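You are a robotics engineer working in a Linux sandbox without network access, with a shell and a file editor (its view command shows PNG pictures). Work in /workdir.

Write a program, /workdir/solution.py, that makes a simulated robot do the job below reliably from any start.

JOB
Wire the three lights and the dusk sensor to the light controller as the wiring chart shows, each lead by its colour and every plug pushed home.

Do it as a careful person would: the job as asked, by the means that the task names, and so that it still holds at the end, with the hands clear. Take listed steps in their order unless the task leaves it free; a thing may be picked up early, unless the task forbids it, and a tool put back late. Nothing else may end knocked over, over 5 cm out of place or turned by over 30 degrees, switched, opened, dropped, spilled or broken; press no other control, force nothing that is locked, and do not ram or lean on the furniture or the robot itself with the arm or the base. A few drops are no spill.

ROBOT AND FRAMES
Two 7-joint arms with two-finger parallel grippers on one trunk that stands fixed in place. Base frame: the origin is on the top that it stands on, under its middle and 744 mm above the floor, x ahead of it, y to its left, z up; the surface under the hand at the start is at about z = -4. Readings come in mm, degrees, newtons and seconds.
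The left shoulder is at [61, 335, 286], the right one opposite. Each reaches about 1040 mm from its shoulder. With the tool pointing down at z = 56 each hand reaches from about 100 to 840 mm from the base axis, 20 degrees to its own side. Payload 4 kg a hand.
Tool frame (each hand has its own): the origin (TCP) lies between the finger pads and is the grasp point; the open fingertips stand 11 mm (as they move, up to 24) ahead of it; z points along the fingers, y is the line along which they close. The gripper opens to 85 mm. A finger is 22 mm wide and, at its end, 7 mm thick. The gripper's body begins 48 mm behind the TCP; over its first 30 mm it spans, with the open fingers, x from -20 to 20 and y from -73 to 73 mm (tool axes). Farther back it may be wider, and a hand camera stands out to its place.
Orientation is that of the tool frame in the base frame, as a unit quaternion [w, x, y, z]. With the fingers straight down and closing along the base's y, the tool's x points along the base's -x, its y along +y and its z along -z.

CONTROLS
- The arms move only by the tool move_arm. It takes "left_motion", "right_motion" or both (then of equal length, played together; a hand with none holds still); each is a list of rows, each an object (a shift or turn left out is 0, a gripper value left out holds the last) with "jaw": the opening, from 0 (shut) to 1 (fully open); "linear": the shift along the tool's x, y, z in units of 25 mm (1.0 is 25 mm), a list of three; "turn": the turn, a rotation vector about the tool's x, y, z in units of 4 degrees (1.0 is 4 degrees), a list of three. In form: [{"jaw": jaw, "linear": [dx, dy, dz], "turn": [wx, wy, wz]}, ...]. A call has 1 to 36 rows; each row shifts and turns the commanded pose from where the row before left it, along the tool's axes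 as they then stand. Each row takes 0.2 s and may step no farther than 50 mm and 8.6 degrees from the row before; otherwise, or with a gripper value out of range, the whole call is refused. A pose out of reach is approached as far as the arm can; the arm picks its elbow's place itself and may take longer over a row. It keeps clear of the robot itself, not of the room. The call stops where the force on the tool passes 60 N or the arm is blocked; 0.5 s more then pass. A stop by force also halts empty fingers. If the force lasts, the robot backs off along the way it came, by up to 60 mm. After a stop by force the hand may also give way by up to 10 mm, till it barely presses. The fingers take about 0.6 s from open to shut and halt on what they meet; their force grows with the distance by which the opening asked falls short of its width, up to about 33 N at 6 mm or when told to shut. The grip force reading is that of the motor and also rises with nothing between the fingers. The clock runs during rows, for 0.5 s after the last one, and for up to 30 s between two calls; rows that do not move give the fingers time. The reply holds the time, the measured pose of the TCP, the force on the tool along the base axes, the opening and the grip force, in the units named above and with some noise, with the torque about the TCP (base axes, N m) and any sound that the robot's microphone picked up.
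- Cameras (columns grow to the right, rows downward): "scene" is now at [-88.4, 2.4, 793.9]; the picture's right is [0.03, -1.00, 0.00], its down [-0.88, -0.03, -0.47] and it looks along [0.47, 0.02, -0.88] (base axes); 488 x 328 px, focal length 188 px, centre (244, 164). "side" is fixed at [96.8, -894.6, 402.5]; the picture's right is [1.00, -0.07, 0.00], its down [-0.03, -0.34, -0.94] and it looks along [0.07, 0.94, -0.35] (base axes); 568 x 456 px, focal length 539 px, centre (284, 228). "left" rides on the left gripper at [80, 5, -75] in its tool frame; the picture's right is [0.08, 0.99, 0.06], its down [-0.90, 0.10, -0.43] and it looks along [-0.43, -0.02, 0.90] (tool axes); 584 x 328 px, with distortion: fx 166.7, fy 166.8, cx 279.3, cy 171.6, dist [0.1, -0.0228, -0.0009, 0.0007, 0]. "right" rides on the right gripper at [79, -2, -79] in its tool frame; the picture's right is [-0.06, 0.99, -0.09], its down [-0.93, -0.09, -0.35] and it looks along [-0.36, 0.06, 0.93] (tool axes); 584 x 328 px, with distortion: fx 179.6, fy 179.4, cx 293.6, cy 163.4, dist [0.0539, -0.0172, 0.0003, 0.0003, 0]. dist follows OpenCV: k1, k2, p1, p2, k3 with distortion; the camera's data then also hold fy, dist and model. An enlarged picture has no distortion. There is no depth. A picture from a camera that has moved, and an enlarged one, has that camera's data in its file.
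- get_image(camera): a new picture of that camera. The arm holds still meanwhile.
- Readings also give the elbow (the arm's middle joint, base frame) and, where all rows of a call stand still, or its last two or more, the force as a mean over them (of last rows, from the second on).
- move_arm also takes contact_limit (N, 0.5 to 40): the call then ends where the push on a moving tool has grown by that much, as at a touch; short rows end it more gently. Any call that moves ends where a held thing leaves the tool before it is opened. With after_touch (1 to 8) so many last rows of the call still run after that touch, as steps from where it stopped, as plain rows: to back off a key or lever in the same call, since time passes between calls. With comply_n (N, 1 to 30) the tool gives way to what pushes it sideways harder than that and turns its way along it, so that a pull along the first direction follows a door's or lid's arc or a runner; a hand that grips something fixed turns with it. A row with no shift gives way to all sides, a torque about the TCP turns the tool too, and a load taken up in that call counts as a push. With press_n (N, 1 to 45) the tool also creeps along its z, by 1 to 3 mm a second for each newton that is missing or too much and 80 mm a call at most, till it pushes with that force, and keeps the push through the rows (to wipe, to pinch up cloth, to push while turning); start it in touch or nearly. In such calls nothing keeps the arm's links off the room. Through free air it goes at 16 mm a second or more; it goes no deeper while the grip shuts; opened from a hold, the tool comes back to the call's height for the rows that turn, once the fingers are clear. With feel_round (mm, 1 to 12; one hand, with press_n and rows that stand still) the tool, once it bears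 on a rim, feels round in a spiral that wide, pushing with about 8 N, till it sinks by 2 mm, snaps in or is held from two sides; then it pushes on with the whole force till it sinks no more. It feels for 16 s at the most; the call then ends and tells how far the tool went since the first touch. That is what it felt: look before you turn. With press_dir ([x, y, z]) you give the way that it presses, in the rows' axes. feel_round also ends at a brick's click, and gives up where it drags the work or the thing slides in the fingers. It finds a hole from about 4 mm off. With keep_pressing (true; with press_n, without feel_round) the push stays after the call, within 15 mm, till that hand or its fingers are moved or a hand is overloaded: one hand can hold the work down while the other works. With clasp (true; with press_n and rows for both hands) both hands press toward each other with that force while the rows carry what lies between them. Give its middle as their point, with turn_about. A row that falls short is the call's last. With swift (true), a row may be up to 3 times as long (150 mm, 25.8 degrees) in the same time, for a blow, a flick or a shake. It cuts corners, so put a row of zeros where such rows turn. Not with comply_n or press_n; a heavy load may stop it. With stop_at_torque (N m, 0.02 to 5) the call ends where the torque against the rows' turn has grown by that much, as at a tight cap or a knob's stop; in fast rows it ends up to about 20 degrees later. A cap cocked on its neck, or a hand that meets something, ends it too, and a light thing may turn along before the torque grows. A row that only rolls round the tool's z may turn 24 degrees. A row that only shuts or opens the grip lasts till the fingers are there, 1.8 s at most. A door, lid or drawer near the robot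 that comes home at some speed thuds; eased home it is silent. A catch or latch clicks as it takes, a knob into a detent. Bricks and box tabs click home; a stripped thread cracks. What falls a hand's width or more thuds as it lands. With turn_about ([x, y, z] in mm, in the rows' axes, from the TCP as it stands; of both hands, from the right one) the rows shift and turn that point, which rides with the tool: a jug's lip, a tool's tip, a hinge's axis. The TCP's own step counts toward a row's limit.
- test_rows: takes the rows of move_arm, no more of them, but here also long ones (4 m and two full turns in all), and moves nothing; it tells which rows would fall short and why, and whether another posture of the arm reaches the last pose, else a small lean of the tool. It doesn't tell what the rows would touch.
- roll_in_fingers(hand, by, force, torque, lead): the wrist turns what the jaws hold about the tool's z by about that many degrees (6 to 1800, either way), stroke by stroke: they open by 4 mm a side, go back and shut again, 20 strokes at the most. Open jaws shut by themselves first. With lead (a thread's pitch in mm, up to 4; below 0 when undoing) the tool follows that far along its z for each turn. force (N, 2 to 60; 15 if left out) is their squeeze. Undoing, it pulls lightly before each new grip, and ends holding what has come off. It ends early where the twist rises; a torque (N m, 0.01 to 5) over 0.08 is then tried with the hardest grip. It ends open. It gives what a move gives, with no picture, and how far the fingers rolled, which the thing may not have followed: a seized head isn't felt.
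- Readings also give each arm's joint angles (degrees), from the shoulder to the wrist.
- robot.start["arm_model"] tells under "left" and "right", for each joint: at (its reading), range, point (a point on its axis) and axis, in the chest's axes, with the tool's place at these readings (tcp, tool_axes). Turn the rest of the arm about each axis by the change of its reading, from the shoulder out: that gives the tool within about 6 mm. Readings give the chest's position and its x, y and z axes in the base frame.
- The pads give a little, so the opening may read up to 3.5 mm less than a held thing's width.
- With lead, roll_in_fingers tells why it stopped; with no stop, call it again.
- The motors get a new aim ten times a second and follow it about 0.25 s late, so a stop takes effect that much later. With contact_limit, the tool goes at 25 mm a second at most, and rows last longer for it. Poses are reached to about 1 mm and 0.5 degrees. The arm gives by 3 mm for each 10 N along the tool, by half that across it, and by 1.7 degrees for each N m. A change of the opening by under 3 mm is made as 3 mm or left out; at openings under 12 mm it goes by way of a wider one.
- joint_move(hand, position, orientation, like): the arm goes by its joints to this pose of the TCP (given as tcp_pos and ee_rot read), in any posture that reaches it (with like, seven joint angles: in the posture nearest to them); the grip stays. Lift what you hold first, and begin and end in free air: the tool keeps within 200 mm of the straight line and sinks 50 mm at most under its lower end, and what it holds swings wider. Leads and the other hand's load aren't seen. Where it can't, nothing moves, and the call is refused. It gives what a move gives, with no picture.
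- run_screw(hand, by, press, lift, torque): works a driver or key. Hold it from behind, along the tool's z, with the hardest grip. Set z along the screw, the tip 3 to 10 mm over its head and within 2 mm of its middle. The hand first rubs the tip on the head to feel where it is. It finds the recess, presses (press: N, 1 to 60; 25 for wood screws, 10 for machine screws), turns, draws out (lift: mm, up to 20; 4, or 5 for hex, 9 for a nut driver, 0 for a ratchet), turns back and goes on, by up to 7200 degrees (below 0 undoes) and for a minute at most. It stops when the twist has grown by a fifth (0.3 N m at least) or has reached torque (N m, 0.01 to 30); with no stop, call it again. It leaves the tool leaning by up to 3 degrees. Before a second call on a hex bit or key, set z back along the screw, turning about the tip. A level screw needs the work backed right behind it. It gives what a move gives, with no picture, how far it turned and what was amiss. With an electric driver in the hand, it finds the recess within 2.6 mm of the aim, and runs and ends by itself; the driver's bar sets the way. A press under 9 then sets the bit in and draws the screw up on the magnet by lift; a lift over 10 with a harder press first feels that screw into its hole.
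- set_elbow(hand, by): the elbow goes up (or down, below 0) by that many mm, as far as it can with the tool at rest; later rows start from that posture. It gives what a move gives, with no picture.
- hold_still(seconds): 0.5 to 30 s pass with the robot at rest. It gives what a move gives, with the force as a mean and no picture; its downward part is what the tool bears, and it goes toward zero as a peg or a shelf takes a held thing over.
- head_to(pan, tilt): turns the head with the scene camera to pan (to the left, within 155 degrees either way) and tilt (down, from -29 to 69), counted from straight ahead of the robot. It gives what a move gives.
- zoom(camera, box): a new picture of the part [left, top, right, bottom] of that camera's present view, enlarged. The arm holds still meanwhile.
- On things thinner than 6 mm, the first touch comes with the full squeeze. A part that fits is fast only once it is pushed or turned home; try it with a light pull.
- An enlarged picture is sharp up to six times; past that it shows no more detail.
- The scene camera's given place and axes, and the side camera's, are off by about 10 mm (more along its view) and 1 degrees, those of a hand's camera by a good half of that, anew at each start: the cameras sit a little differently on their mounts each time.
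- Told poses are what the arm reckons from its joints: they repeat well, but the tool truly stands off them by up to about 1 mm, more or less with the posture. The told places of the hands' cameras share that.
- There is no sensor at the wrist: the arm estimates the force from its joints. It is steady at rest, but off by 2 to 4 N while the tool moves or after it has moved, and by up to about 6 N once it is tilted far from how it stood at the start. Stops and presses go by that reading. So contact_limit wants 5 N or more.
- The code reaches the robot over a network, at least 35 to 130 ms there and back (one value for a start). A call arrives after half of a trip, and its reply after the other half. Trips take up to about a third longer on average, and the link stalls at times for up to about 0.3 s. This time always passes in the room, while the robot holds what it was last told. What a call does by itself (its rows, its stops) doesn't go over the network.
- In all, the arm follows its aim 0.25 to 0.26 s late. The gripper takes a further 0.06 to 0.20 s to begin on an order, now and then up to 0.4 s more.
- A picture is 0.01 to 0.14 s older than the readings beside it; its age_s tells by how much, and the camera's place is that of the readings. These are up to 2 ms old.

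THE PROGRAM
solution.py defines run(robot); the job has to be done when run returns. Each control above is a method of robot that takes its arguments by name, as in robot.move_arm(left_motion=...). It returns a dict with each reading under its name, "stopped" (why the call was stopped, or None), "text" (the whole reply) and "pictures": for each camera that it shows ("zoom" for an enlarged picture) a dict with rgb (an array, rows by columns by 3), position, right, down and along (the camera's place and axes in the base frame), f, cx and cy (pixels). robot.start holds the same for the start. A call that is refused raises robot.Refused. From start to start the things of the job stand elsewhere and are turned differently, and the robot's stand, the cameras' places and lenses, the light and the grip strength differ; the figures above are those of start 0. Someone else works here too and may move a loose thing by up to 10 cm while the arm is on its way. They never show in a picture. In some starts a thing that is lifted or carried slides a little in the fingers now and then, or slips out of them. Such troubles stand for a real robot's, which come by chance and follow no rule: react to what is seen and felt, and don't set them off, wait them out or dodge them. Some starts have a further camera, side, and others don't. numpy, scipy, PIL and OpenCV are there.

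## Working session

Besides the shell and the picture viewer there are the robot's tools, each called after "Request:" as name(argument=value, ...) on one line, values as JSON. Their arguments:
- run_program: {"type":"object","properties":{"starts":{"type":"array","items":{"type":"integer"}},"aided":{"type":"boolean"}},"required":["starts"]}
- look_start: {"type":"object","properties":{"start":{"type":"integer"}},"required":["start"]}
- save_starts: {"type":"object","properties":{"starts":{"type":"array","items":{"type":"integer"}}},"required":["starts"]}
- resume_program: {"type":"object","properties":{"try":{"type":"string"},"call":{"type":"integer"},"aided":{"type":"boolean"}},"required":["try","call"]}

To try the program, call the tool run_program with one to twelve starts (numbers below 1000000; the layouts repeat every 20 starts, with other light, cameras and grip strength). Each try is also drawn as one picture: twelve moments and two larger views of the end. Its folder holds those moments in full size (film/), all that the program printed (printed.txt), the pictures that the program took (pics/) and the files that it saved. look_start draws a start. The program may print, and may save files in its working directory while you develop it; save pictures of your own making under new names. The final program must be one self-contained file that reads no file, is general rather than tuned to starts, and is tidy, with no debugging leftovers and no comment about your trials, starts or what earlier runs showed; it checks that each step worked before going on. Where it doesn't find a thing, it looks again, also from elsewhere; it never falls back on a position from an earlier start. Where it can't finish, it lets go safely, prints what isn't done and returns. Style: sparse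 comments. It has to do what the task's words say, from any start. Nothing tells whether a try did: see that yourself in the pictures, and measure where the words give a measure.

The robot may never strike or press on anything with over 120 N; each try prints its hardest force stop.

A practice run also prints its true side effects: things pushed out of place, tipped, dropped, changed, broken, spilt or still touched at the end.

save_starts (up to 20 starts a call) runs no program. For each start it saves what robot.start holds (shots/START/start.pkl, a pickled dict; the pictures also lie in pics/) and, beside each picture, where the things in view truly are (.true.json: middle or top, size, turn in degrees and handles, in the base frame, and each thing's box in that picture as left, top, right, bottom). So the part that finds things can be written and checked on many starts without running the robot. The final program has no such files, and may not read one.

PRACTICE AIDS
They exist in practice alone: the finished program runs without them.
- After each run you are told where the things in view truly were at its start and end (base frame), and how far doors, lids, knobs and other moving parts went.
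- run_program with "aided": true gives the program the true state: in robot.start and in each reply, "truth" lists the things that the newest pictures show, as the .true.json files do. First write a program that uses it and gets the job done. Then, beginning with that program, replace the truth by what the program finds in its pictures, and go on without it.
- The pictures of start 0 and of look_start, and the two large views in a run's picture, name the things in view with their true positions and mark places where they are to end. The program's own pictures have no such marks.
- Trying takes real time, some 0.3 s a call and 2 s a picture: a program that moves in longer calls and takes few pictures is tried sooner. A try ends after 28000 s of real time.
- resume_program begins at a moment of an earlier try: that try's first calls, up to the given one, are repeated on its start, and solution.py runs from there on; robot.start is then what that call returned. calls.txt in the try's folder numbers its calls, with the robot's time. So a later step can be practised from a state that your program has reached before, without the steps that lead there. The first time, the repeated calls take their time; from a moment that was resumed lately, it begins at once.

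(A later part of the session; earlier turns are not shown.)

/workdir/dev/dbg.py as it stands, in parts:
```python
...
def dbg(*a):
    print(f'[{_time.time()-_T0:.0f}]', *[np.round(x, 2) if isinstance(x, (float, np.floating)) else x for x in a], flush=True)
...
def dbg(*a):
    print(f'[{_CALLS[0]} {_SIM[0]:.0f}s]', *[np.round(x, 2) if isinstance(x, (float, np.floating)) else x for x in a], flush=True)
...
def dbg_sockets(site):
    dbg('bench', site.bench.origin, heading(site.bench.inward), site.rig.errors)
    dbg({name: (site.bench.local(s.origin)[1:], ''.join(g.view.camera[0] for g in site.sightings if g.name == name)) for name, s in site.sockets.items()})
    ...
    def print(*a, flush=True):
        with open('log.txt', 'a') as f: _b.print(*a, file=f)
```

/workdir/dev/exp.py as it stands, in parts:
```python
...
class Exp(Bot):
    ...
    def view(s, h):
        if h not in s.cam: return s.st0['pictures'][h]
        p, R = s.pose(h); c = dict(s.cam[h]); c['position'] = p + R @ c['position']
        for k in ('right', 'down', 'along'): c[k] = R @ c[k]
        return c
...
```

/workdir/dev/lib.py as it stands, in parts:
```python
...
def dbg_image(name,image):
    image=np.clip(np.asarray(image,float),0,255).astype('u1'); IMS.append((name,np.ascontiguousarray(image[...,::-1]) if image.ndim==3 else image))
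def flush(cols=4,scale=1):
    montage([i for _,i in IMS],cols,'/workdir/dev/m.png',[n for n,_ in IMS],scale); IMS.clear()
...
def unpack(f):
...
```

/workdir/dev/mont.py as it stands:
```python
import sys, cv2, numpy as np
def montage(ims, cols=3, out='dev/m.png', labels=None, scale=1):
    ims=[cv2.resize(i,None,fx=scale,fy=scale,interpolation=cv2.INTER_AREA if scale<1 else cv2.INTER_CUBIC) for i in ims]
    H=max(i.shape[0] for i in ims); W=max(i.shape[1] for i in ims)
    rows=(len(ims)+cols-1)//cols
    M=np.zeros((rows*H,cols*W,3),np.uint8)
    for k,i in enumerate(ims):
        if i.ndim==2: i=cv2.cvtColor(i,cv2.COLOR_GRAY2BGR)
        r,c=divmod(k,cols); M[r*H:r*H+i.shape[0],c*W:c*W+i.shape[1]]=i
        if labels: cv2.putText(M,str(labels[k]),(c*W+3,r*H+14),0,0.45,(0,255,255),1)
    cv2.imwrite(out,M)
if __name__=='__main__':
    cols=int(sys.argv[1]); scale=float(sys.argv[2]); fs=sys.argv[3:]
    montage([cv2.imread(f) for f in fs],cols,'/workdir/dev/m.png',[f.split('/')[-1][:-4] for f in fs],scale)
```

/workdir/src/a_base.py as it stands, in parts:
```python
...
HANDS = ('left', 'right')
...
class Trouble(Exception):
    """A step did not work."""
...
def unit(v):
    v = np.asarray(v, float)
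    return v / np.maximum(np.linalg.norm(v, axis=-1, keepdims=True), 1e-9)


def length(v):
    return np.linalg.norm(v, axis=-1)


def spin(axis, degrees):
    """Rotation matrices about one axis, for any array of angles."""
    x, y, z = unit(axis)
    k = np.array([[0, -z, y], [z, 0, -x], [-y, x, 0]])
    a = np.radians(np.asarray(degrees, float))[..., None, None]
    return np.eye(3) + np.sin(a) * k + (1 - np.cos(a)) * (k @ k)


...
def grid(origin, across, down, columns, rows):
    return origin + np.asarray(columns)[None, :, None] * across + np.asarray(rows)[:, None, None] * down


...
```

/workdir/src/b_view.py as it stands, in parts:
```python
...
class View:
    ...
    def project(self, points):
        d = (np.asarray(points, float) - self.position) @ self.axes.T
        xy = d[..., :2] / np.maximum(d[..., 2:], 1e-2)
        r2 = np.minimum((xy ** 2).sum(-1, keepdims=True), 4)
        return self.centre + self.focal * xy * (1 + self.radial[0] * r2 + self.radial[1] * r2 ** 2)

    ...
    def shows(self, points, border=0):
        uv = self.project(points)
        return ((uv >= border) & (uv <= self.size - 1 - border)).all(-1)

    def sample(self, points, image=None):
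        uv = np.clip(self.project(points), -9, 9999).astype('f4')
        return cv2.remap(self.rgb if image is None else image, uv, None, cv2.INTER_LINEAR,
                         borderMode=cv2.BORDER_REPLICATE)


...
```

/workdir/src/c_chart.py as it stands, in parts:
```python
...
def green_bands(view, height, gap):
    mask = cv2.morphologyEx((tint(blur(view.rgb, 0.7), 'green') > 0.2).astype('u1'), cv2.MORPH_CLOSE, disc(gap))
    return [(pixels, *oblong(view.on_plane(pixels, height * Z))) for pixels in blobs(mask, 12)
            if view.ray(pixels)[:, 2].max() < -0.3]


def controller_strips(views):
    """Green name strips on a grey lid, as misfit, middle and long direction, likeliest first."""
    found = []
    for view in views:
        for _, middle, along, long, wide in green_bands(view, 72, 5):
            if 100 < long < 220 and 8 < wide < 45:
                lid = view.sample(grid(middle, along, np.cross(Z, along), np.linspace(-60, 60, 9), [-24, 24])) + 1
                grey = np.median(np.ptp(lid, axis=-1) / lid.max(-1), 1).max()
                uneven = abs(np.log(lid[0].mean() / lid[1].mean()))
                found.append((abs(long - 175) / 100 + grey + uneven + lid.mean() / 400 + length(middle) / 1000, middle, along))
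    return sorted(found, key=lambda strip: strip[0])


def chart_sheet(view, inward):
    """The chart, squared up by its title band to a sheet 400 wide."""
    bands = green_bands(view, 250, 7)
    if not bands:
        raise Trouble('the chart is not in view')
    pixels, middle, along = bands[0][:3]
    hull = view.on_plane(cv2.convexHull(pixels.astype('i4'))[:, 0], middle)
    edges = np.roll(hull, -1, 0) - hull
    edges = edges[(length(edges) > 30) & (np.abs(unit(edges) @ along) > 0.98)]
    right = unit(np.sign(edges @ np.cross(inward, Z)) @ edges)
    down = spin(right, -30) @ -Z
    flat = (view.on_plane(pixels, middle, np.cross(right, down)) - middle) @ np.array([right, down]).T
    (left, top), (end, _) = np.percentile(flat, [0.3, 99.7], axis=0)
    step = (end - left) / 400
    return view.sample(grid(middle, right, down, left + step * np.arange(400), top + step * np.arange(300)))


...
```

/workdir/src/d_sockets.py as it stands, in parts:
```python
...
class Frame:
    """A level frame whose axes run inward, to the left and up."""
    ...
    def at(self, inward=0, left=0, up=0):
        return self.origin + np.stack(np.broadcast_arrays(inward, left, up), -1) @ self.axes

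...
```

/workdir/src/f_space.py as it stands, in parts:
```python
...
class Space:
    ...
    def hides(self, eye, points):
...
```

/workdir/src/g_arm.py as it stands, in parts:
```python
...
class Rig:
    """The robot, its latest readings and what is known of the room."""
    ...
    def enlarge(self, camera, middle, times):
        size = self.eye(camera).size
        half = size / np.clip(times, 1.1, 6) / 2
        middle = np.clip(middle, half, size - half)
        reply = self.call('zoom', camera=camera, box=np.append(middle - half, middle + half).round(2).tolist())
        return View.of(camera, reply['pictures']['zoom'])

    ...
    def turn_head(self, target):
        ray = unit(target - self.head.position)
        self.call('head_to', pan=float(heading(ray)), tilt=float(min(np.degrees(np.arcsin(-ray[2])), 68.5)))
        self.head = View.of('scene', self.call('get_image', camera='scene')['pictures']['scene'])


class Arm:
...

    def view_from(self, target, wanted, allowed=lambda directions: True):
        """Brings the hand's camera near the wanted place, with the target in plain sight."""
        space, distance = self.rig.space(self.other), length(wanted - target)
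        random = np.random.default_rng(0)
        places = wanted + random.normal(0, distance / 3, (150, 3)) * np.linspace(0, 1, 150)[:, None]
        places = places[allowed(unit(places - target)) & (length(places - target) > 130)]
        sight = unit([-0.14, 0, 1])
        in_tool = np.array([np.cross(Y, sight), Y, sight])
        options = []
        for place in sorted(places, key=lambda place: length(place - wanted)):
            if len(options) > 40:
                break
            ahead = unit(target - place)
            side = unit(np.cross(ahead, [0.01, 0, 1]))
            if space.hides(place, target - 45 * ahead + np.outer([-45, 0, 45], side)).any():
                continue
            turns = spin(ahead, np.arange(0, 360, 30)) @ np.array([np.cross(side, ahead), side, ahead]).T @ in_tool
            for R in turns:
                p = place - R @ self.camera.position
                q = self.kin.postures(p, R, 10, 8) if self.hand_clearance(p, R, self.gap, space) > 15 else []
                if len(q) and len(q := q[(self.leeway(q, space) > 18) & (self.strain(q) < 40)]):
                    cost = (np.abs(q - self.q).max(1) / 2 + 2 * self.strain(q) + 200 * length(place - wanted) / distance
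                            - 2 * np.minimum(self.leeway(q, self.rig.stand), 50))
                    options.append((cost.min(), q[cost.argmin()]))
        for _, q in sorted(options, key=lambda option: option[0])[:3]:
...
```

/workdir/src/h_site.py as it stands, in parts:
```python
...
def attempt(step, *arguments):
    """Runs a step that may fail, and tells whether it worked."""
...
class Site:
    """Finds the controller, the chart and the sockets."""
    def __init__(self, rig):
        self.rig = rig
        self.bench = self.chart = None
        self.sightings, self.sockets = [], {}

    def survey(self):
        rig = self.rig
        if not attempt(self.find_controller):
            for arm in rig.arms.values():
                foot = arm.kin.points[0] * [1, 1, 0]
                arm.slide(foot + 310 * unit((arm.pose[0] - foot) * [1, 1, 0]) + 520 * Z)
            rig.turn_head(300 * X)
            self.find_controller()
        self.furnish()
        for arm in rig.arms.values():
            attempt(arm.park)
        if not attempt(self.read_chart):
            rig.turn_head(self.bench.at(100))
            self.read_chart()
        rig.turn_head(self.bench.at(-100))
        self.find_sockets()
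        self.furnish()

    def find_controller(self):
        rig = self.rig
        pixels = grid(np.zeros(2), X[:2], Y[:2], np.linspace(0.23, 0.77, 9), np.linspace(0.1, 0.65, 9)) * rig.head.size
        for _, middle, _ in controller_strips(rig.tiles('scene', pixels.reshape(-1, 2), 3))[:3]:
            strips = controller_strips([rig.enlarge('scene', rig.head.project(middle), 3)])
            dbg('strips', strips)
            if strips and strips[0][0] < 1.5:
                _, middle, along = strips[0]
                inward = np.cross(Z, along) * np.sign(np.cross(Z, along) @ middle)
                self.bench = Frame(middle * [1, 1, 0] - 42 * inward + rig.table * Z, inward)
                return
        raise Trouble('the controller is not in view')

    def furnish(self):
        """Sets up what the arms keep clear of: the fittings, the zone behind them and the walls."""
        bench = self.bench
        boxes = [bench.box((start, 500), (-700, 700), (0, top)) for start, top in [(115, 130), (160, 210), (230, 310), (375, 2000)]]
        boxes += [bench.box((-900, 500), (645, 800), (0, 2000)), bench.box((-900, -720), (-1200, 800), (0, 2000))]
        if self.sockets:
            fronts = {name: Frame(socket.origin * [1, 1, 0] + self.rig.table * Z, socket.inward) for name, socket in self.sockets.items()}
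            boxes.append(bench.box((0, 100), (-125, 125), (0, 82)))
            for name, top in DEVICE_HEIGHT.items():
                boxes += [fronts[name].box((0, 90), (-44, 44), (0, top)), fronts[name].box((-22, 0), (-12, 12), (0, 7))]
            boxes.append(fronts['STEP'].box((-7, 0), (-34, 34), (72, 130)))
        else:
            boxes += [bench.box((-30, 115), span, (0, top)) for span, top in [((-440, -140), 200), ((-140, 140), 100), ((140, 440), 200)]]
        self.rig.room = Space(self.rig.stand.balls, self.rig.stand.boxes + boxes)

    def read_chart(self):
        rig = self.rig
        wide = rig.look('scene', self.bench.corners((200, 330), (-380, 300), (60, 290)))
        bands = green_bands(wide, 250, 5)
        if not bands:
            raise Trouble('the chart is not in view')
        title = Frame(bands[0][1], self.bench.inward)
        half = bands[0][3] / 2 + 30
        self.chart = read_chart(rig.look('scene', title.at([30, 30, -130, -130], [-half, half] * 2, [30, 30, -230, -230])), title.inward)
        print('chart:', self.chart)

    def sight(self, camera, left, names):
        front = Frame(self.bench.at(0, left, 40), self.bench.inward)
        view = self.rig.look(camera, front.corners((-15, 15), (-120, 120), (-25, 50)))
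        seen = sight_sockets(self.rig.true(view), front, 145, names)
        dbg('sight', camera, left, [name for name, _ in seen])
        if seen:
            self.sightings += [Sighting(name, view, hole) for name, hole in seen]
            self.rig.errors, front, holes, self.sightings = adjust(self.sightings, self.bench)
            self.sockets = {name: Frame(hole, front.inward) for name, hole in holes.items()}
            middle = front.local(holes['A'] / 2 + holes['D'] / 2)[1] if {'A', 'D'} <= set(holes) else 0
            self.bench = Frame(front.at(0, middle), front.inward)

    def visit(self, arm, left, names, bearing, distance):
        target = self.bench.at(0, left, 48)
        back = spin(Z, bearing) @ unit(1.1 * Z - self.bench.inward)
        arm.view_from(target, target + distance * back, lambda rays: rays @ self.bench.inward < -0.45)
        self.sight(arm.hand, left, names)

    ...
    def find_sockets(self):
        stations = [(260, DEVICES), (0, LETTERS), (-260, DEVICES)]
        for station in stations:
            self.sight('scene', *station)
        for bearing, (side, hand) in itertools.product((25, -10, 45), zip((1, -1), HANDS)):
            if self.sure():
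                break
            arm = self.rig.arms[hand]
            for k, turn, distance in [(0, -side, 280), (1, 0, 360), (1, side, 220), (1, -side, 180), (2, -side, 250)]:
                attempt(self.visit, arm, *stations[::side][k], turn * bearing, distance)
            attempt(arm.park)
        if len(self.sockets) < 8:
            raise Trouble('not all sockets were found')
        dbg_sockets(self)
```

```bash
cd /workdir; for d in runs/011*; do echo == $d; grep -v "words\|strips\|sight\|^chart\|tiles" $d/log.txt | sed 's/array(//g' | cut -c1-330 | sort | uniq -c; done; ls runs/011_start215/pics/*.png
```

```text
== runs/011_start201
      1 [46 94s]   hop off left [ -86.     1.   -12.2  130.2  -36.1   58.5 -133.1] [ -72.9    0.7    1.1  130.8  -36.5   58.6 -132.5] [-0.2 -0.6 -0.6]
      1 [55 117s]   hop off left [119.6  -4.3  29.3 124.6  19.   49.7  78.5] [110.6  -3.8  21.2 124.2  17.6  49.6  80.4] [ 0.1 -0.2  0.9]
      1 [59 126s] bench [318.1 173.8  -4. ] -5.82 {'left': [ 2. , -4. ,  8.1,  0.4, -0.7, -0.1]), 'right': [-1.7,  2.8,  9.4, -0.1,  0.4, -0.6]), 'scene': [-0.4,  0.9,  1.6,  0.6, -0.2,  1.3])}
      1 [59 126s] {'A': ([81.5, 41.5]), 'sllrrrlll'), 'B': ([27.2, 41.6]), 'slllrrrlll'), 'C': ([-27.2,  41.6]), 'slllrrrlll'), 'D': ([-81.5,  41.7]), 'slllrrrlll'), 'POST': ([319.6,  41.5]), 'sll'), 'SENSOR': ([-320. ,   41.7]), 'slrl'), 'SPOT': ([-199.9,   41.5]), 'slrl'), 'STEP': ([199.7,  41.7]), 'sl')}
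      1 the right hand finds no place to look from
== runs/011_start205
      1 [38 60s] bench [301.8  11.2  -4. ] -1.98 {'left': [ 1.6, -4.4, -0.7, -0.4,  0.3, -0. ]), 'right': [ 3.7,  1.4,  5.2, -0. , -0.3, -0. ]), 'scene': [-1.7,  4.2,  8.1,  0.6, -0.4, -0.6])}
      1 [38 60s] {'A': ([77.8, 38.1]), 'slllrrr'), 'B': ([26. , 37.9]), 'slllrrr'), 'C': ([-25.8,  37.7]), 'slllrrr'), 'D': ([-77.8,  37.6]), 'slllrrr'), 'POST': ([318.8,  38.9]), 'sr'), 'SENSOR': ([-320.3,   36.8]), 'slr'), 'SPOT': ([-200.,   37.]), 'lr'), 'STEP': ([199.4,  38.5]), 'sr')}
      1 the left hand finds no place to look from
== runs/011_start207
      1 [53 78s] bench [349.7 187.3  -4. ] -41.7 {'left': [-5.5, -2.4, 17.6, -0.3,  0.5, -0.1]), 'right': [-1.3, -0.5, -2.5, -0.2, -0.6,  0.3]), 'scene': [-0.3,  6.7, -0.1, -0.8,  0.5, -0. ])}
      1 [53 78s] {'A': ([81.3, 42. ]), 'slllrll'), 'B': ([27. , 42.3]), 'lllrll'), 'C': ([-27.3,  42.5]), 'slllrll'), 'D': ([-81.3,  42.9]), 'sllrll'), 'POST': ([319.3,  43.1]), 'sll'), 'SENSOR': ([-320.2,   42.1]), 'slrl'), 'SPOT': ([-200. ,   41.6]), 'lrl'), 'STEP': ([200.1,  43.6]), 'll')}
      1 the controller is not in view
      1 the left hand finds no place to look from
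      3 the right hand finds no place to look from
== runs/011_start209
      1 [72 133s] bench [305.7  96.4  -4. ] 3.15 {'left': [ 2. , -3.8,  7.1,  0.3, -0.5,  0.8]), 'right': [ 1.3, -3.3, 10.5, -0.1, -0.1, -0.2]), 'scene': [-1.5,  1.7, -3.6,  0.2,  0.2,  0.4])}
      1 [72 133s] {'A': ([79.7, 43.2]), 'slllrrrlllrrrll'), 'B': ([26.6, 43.2]), 'slllrrrlllrrrll'), 'C': ([-26.5,  43.2]), 'slllrrrlllrrrll'), 'D': ([-79.7,  43.2]), 'slllrrrlllrrrll'), 'POST': ([320.7,  42.8]), 'sl'), 'SENSOR': ([-320.2,   43.8]), 'slrlrl'), 'SPOT': ([-200.2,   43.7]), 'slrlrl'), 'STEP': ([200.5,  42.7]), 'sl')}
      3 the left hand finds no place to look from
      2 the right hand finds no place to look from
== runs/011_start211
      1 [18 22s] bench [ 323.9 -157.5   -4. ] 6.98 {'left': [ 0.2, -0.8, -0.8, -0.1, -0. ,  0.1]), 'right': [-0., -0., -0.,  0., -0., -0.]), 'scene': [-3.7, -2.8, -0.2, -0.2,  0.4, -0.3])}
      1 [18 22s] {'A': ([76.2, 40.8]), 's'), 'B': ([25.4, 40.5]), 's'), 'C': ([-25.3,  40.2]), 's'), 'D': ([-76.2,  39.8]), 's'), 'POST': ([313.7,  42.2]), 'sl'), 'SENSOR': ([-315.8,   38.3]), 's'), 'SPOT': ([-197.1,   39. ]), 's'), 'STEP': ([196.3,  41.5]), 'sl')}
     14 the left hand finds no place to look from
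     15 the right hand finds no place to look from
== runs/011_start213
      1 [42 61s] bench [320.3 168.2  -4. ] -4.47 {'left': [ 4.3, -6.2, -0.3,  0.3,  0.5, -0.6]), 'right': [ 0.1, -7.1, -3.1,  0.2,  0. ,  0.3]), 'scene': [ 6.1,  1. , 14.6,  0.2, -0.1,  0.3])}
      1 [42 61s] {'A': ([82.5, 38.6]), 'sllrrr'), 'B': ([27.5, 38.5]), 'slllrrr'), 'C': ([-27.5,  38.6]), 'slllrrr'), 'D': ([-82.5,  38.5]), 'slllrrr'), 'POST': ([319.2,  39.6]), 'sl'), 'SENSOR': ([-320.5,   39. ]), 'slr'), 'SPOT': ([-200.1,   38.8]), 'slr'), 'STEP': ([199.4,  39.7]), 'sl')}
      1 the chart cannot be read
      1 the right hand finds no place to look from
== runs/011_start214
      1 [17 16s]   hop off left [ -76.    -3.3  -26.7  131.6  -38.9   73.3 -117.5] [ -67.6   -3.3  -18.8  131.8  -38.8   72.9 -117.7] [-0.1 -0.2  0.2]
      1 [40 58s] bench [351.9 153.3  -4. ] -44.1 {'left': [ 3.7,  5.9,  4.2,  0.7, -0.1, -0.2]), 'right': [ 0.9,  2.5, -3.3,  0.3, -0.1,  0. ]), 'scene': [-1. , 14.5, 14.7, -0.5,  0.9, -0.5])}
      1 [40 58s] {'A': ([83.5, 42. ]), 'slllrrr'), 'B': ([27.8, 41.9]), 'slllrrr'), 'C': ([-27.8,  41.8]), 'slllrrr'), 'D': ([-83.5,  41.8]), 'slllrrr'), 'POST': ([319.9,  42. ]), 'slr'), 'SENSOR': ([-319.7,   42.7]), 'slr'), 'SPOT': ([-200.2,   42.8]), 'lr'), 'STEP': ([199.9,  41.8]), 'slr')}
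== runs/011_start215
     12 the left hand finds no place to look from
     15 the right hand finds no place to look from
== runs/011_start217
      1 [18 20s]   hop off left [ 69.6  -1.3   2.5 117.8  -8.5  65.5  20.4] [ 50.8  -0.5 -15.9 117.1  -8.7  65.8  20.8] [0.1 0.4 0.1]
      1 [43 72s] bench [ 240.6 -169.8   -4. ] -0.85 {'left': [ 4.7,  0.8, -0.1,  0.8, -0.7, -0.4]), 'right': [ 3.5, -3.5, -3.7,  0.3, -0.4, -0.2]), 'scene': [-5.4,  2.7, 10.1,  0.5,  0.6, -0.1])}
      1 [43 72s] {'A': ([76.3, 41.8]), 'slllrrr'), 'B': ([25.4, 41.8]), 'slllrrr'), 'C': ([-25.5,  41.8]), 'slllrrr'), 'D': ([-76.3,  41.8]), 'slllrrr'), 'POST': ([320.1,  41.8]), 'slr'), 'SENSOR': ([-319.7,   42.3]), 'sr'), 'SPOT': ([-199.8,   42.3]), 'sr'), 'STEP': ([200. ,  41.9]), 'slr')}
      1 the left hand finds no place to look from
== runs/011_start218
      1 [40 73s] bench [282.7  75.1  -4. ] -5.43 {'left': [-0.4, -1.6, -2.8,  0.3,  0.1,  0.2]), 'right': [-5.3,  5.8, -3. , -0. ,  0.2,  0.6]), 'scene': [ 4. , -0.7, 11.7,  0.2, -0.9, -0.7])}
      1 [40 73s] {'A': ([76.5, 35.8]), 'slrr'), 'B': ([25.6, 35.9]), 'slrr'), 'C': ([-25.5,  35.9]), 'slrr'), 'D': ([-76.5,  35.9]), 'slrr'), 'POST': ([319.8,  34.9]), 'sl'), 'SENSOR': ([-319.9,   36.7]), 'slr'), 'SPOT': ([-200. ,   36.1]), 'slr'), 'STEP': ([200. ,  35.1]), 'sl')}
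      2 the left hand finds no place to look from
      2 the right hand finds no place to look from
runs/011_start215/pics/000_left.png
runs/011_start215/pics/000_right.png
runs/011_start215/pics/000_scene.png
runs/011_start215/pics/000_side.png
runs/011_start215/pics/001_zoom.png
runs/011_start215/pics/002_zoom.png
runs/011_start215/pics/003_zoom.png
runs/011_start215/pics/004_zoom.png
runs/011_start215/pics/005_zoom.png
runs/011_start215/pics/009_zoom.png
runs/011_start215/pics/010_zoom.png
runs/011_start215/pics/012_scene.png
runs/011_start215/pics/013_zoom.png
runs/011_start215/pics/014_zoom.png
runs/011_start215/pics/015_zoom.png
runs/011_start215/pics/017_zoom.png
runs/011_start215/pics/021_zoom.png
runs/011_start215/pics/024_zoom.png
```

```bash
cd /workdir && grep -h strips runs/011_start2{07,15}/log.txt | cut -c1-250; cat runs/011_start211/calls.txt | head -20 | cut -c1-250 | tail -14; python3 dev/mont.py 4 0.8 runs/011_start215/pics/{005,013,014,015,017,021}_zoom.png runs/011_start215/pics/012_scene.png runs/011_start207/pics/00[1-7]_zoom.png runs/011_start213/*chart.jpg
```

```text
[5 0s] strips [(np.float64(1.9806323936634733), array([902.8, 361.6,  72. ]), array([0.5, 0.9, 0. ])), (np.float64(2.0519780723199927), array([901.3,  77.4,  72. ]), array([1., 0., 0.])), (np.float64(2.3189927702775073), array([811.6, 404.6,  72. ]),
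[6 0s] strips [(np.float64(1.6046680959091872), array([ 236.8, -399. ,   72. ]), array([1. , 0.2, 0. ])), (np.float64(1.7637345247763176), array([ 221.3, -315.5,   72. ]), array([1. , 0.2, 0. ]))]
[7 0s] strips [(np.float64(1.9632220328853007), array([902.8, 361.5,  72. ]), array([0.5, 0.9, 0. ])), (np.float64(2.0817500995195037), array([901.5,  77.3,  72. ]), array([1., 0., 0.])), (np.float64(2.4596320592358523), array([811.5, 404.5,  72. ]),
[16 9s] strips [(np.float64(0.8376507802306696), array([376.9, 151.7,  72. ]), array([0.7, 0.7, 0. ]))]
[5 0s] strips [(np.float64(0.8675467962726898), array([363.6, 113.1,  72. ]), array([0.7, 0.7, 0. ]))]
7 6.9 s joint_move
8 9.4 s joint_move
9 9.5 s zoom
10 9.6 s zoom
11 10.8 s head_to
12 10.8 s get_image
13 10.9 s zoom
14 11.2 s zoom
15 11.5 s zoom
16 18.0 s joint_move
17 18.1 s zoom
18 22.3 s joint_move
19 23.0 s zoom
20 23.1 s zoom
```

View /workdir/dev/m.png

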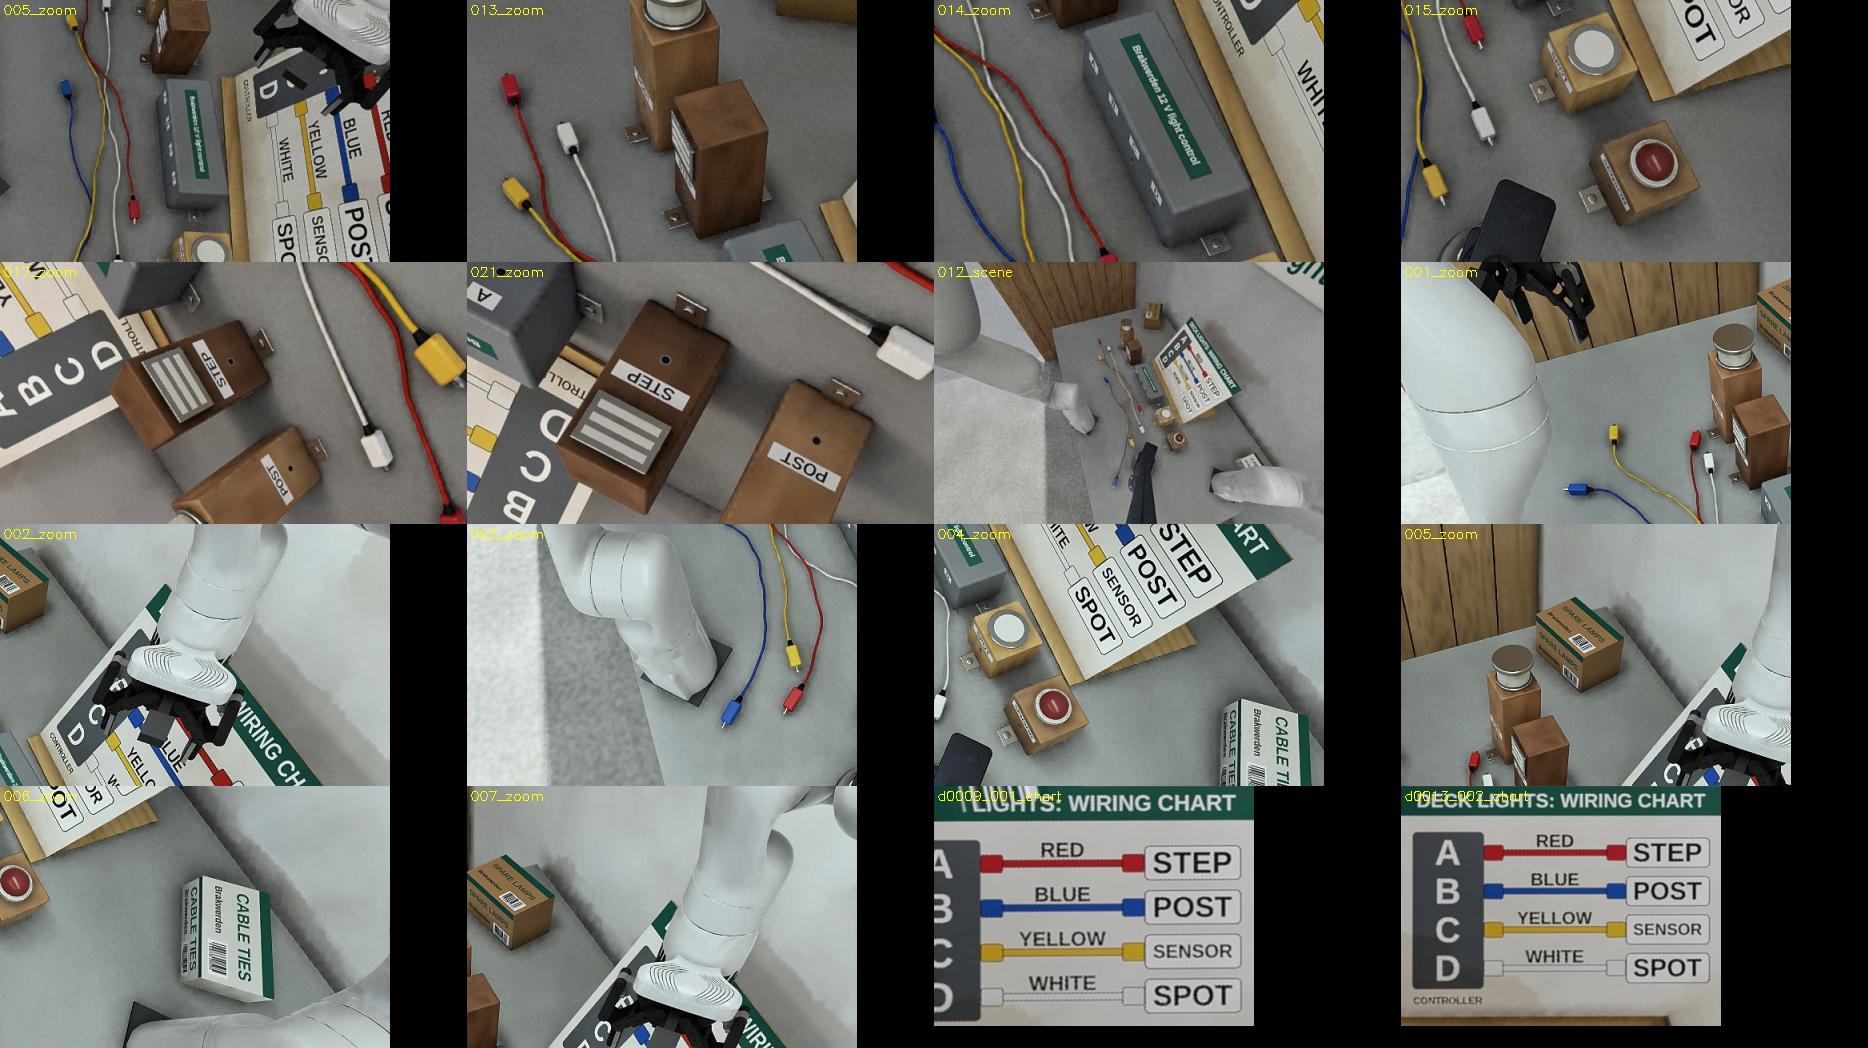

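```bash
cd /workdir && python3 - <<'EOF'
s=open('/workdir/src/g_arm.py').read()
s=s.replace('''    def view_from(self, target, wanted, allowed=lambda directions: True):
        """Brings the hand's camera near the wanted place, with the target in plain sight."""
        space, distance = self.rig.space(self.other), length(wanted - target)''','''    def view_from(self, points, wanted, facing):
        """Brings the hand's camera near the wanted place, with points of a surface in plain sight."""
        target = points.mean(0)
        space, distance = self.rig.space(self.other), length(wanted - target)''')
s=s.replace("places[allowed(unit(places - target)) & (length(places - target) > 130)]","places[(unit(places - target) @ facing > 0.4) & (length(places - target) > 125)]")
s=s.replace('''            ahead = unit(target - place)
            side = unit(np.cross(ahead, [0.01, 0, 1]))
            if space.hides(place, target - 45 * ahead + np.outer([-45, 0, 45], side)).any():
                continue
''','''            if space.hides(place, points).any():
                continue
            ahead = unit(target - place)
            side = unit(np.cross(ahead, [0.01, 0, 1]))
''')
open('/workdir/src/g_arm.py','w').write(s)
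s=open('/workdir/src/h_site.py').read()
s=s.replace('''        target = self.bench.at(0, left, 48)
        back = spin(Z, bearing) @ unit(1.1 * Z - self.bench.inward)
        arm.view_from(target, target + distance * back, lambda rays: rays @ self.bench.inward < -0.45)
''','''        points, outward = self.bench.at(-32, left + np.array([-60, 0, 60]), 70), -self.bench.inward
        arm.view_from(points, points[1] + distance * spin(Z, bearing) @ unit(Z + outward), outward)
''')
s=s.replace("[(0, -side, 280), (1, 0, 360), (1, side, 220), (1, -side, 180), (2, -side, 250)]","[(0, -side, 240), (1, 0, 320), (1, side, 180), (1, -side, 145), (2, -side, 210)]")
s=s.replace("            self.bench = Frame(front.at(0, middle), front.inward)\n","            self.bench = Frame(front.at(0, middle), front.inward)\n            self.furnish()\n")
s=s.replace("        self.find_sockets()\n        self.furnish()\n","        self.find_sockets()\n")
s=s.replace("        if self.sockets:\n            fronts","        if self.surveyed:\n            fronts").replace("        self.sightings, self.sockets = [], {}\n","        self.sightings, self.sockets, self.surveyed = [], {}, False\n")
s=s.replace("        dbg_sockets(self)\n","        self.surveyed = True\n        self.furnish()\n        dbg_sockets(self)\n")
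s=s.replace('''        if not attempt(self.read_chart):
            rig.turn_head(self.bench.at(100))
            self.read_chart()
''','''        if not any(attempt(self.read_chart, left) for left in (0, 200, -200)):
            raise Trouble('the chart was not read')
''')
s=s.replace('''    def read_chart(self):
        rig = self.rig
''','''    def read_chart(self, left):
        rig = self.rig
        rig.turn_head(self.bench.at(200, left, 100))
''')
a=s.index("        pixels = grid(np.zeros(2)"); b=s.index("                _, middle, along = strips[0]")
s=s[:a]+'''        for share in itertools.product((0.5, 0.35, 0.65), repeat=2):
            strips = controller_strips(rig.enlarge('scene', share * rig.head.size, 2.8))
            if strips:
                strips = controller_strips(rig.enlarge('scene', rig.head.project(strips[0][1]), 3))
            dbg('strips', strips[:1])
            if strips and strips[0][0] < 1.3:
'''+s[b:]
open('/workdir/src/h_site.py','w').write(s)
s=open('/workdir/src/c_chart.py').read()
a=s.index('def controller_strips'); b=s.index('def chart_sheet')
s=s[:a]+'''def controller_strips(view):
    """Green name strips on a grey lid, as misfit, middle and long direction, likeliest first."""
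    found = []
    for _, middle, along, long, wide in green_bands(view, 72, 5):
        if 100 < long < 220 and 8 < wide < 45:
            lid = view.sample(grid(middle, along, np.cross(Z, along), np.linspace(-60, 60, 9), [-24, 24])) + 1
            grey = np.median(np.ptp(lid, axis=-1) / lid.max(-1), 1).max()
            uneven = abs(np.log(lid[0].mean() / lid[1].mean()))
            found.append((abs(long - 175) / 100 + grey + uneven + lid.mean() / 400 + length(middle) / 1000, middle, along))
    return sorted(found, key=lambda strip: strip[0])


'''+s[b:]
open('/workdir/src/c_chart.py','w').write(s)
EOF
grep -h strips runs/011*/log.txt | cut -c1-50 | tr '\n' ' '
cat >> dev/lib.py <<'EOF'
class Fake:
    Refused=RuntimeError
    def __init__(s,st): s.start=st
def restore(f):
    bench,sockets,errors,views,state,st,tr=unpack(f)
    rig=Rig(Fake(st)); rig.state=state; rig.errors=errors
    site=Site(rig); site.bench=bench; site.sockets=sockets; site.surveyed=True; site.furnish()
    for a in rig.arms.values(): a.aim=a.pose
    return rig,site,views,tr
EOF
cat > dev/t4.py <<'EOF'
exec(open('/workdir/dev/lib.py').read())
for f in sorted(glob.glob('/workdir/runs/01[01]*/*site.pkl'))[:8]:
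    rig,site,views,tr=restore(f); b=site.bench
    P=grid(b.at(60,640,8),-b.left,-b.inward,np.arange(1280),np.arange(480))
    M=np.zeros(P.shape,'f4')
    for v in views:
        ok=v.shows(P,2); M[ok]=v.sample(P)[ok]
    h=rig.space(*HANDS).hides(views[0].position,P[::4,::4])
    h=cv2.resize(h.astype('u1'),P.shape[1::-1])>0
    M[h]=M[h]*[.8,.4,.8]
    dbg_image(f[14:26],M)
print(tr[:3])
flush(2,0.78)
EOF
python3 dev/t4.py
```

```text
[5 0s] strips [(np.float64(0.9465872496685618), ar [5 0s] strips [(np.float64(0.7819276247971207), ar [5 0s] strips [(np.float64(1.9806323936634733), ar [6 0s] strips [(np.float64(1.6046680959091872), ar [7 0s] strips [(np.float64(1.9632220328853007), ar [16 9s] strips [(np.float64(0.8376507802306696), a [5 0s] strips [(np.float64(0.7747869961053628), ar [5 0s] strips [(np.float64(0.9441851292317774), ar [5 0s] strips [(np.float64(0.8753990409927498), ar [5 0s] strips [(np.float64(0.9240235549116639), ar [5 0s] strips [(np.float64(0.8675467962726898), ar [5 0s] strips [(np.float64(0.7958557069782142), ar [5 0s] strips [(np.float64(0.757717224844657), arr [{'name': 'red lead', 'centre': [193.0, 282.0, -4.0], 'corners': [[240.0, 523.0, 2.0], [240.0, 523.0, 2.0], [177.0, 35.0, 2.0], [177.0, 35.0, 2.0]], 'top_z': 2.0}, {'name': 'red plug', 'centre': [249.0, 546.0, 2.0], 'size': [17.0, 17.0, 54.0], 'yaw': -86.0, 'tilt': 90, 'foot_top_z': [-7.0, 10.0]}, {'name': 'red plug', 'centre': [174.0, 10.0, 2.0], 'size': [17.0, 17.0, 54.0], 'yaw': -81.0, 'tilt': 90, 'foot_top_z': [-7.0, 10.0]}]
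```

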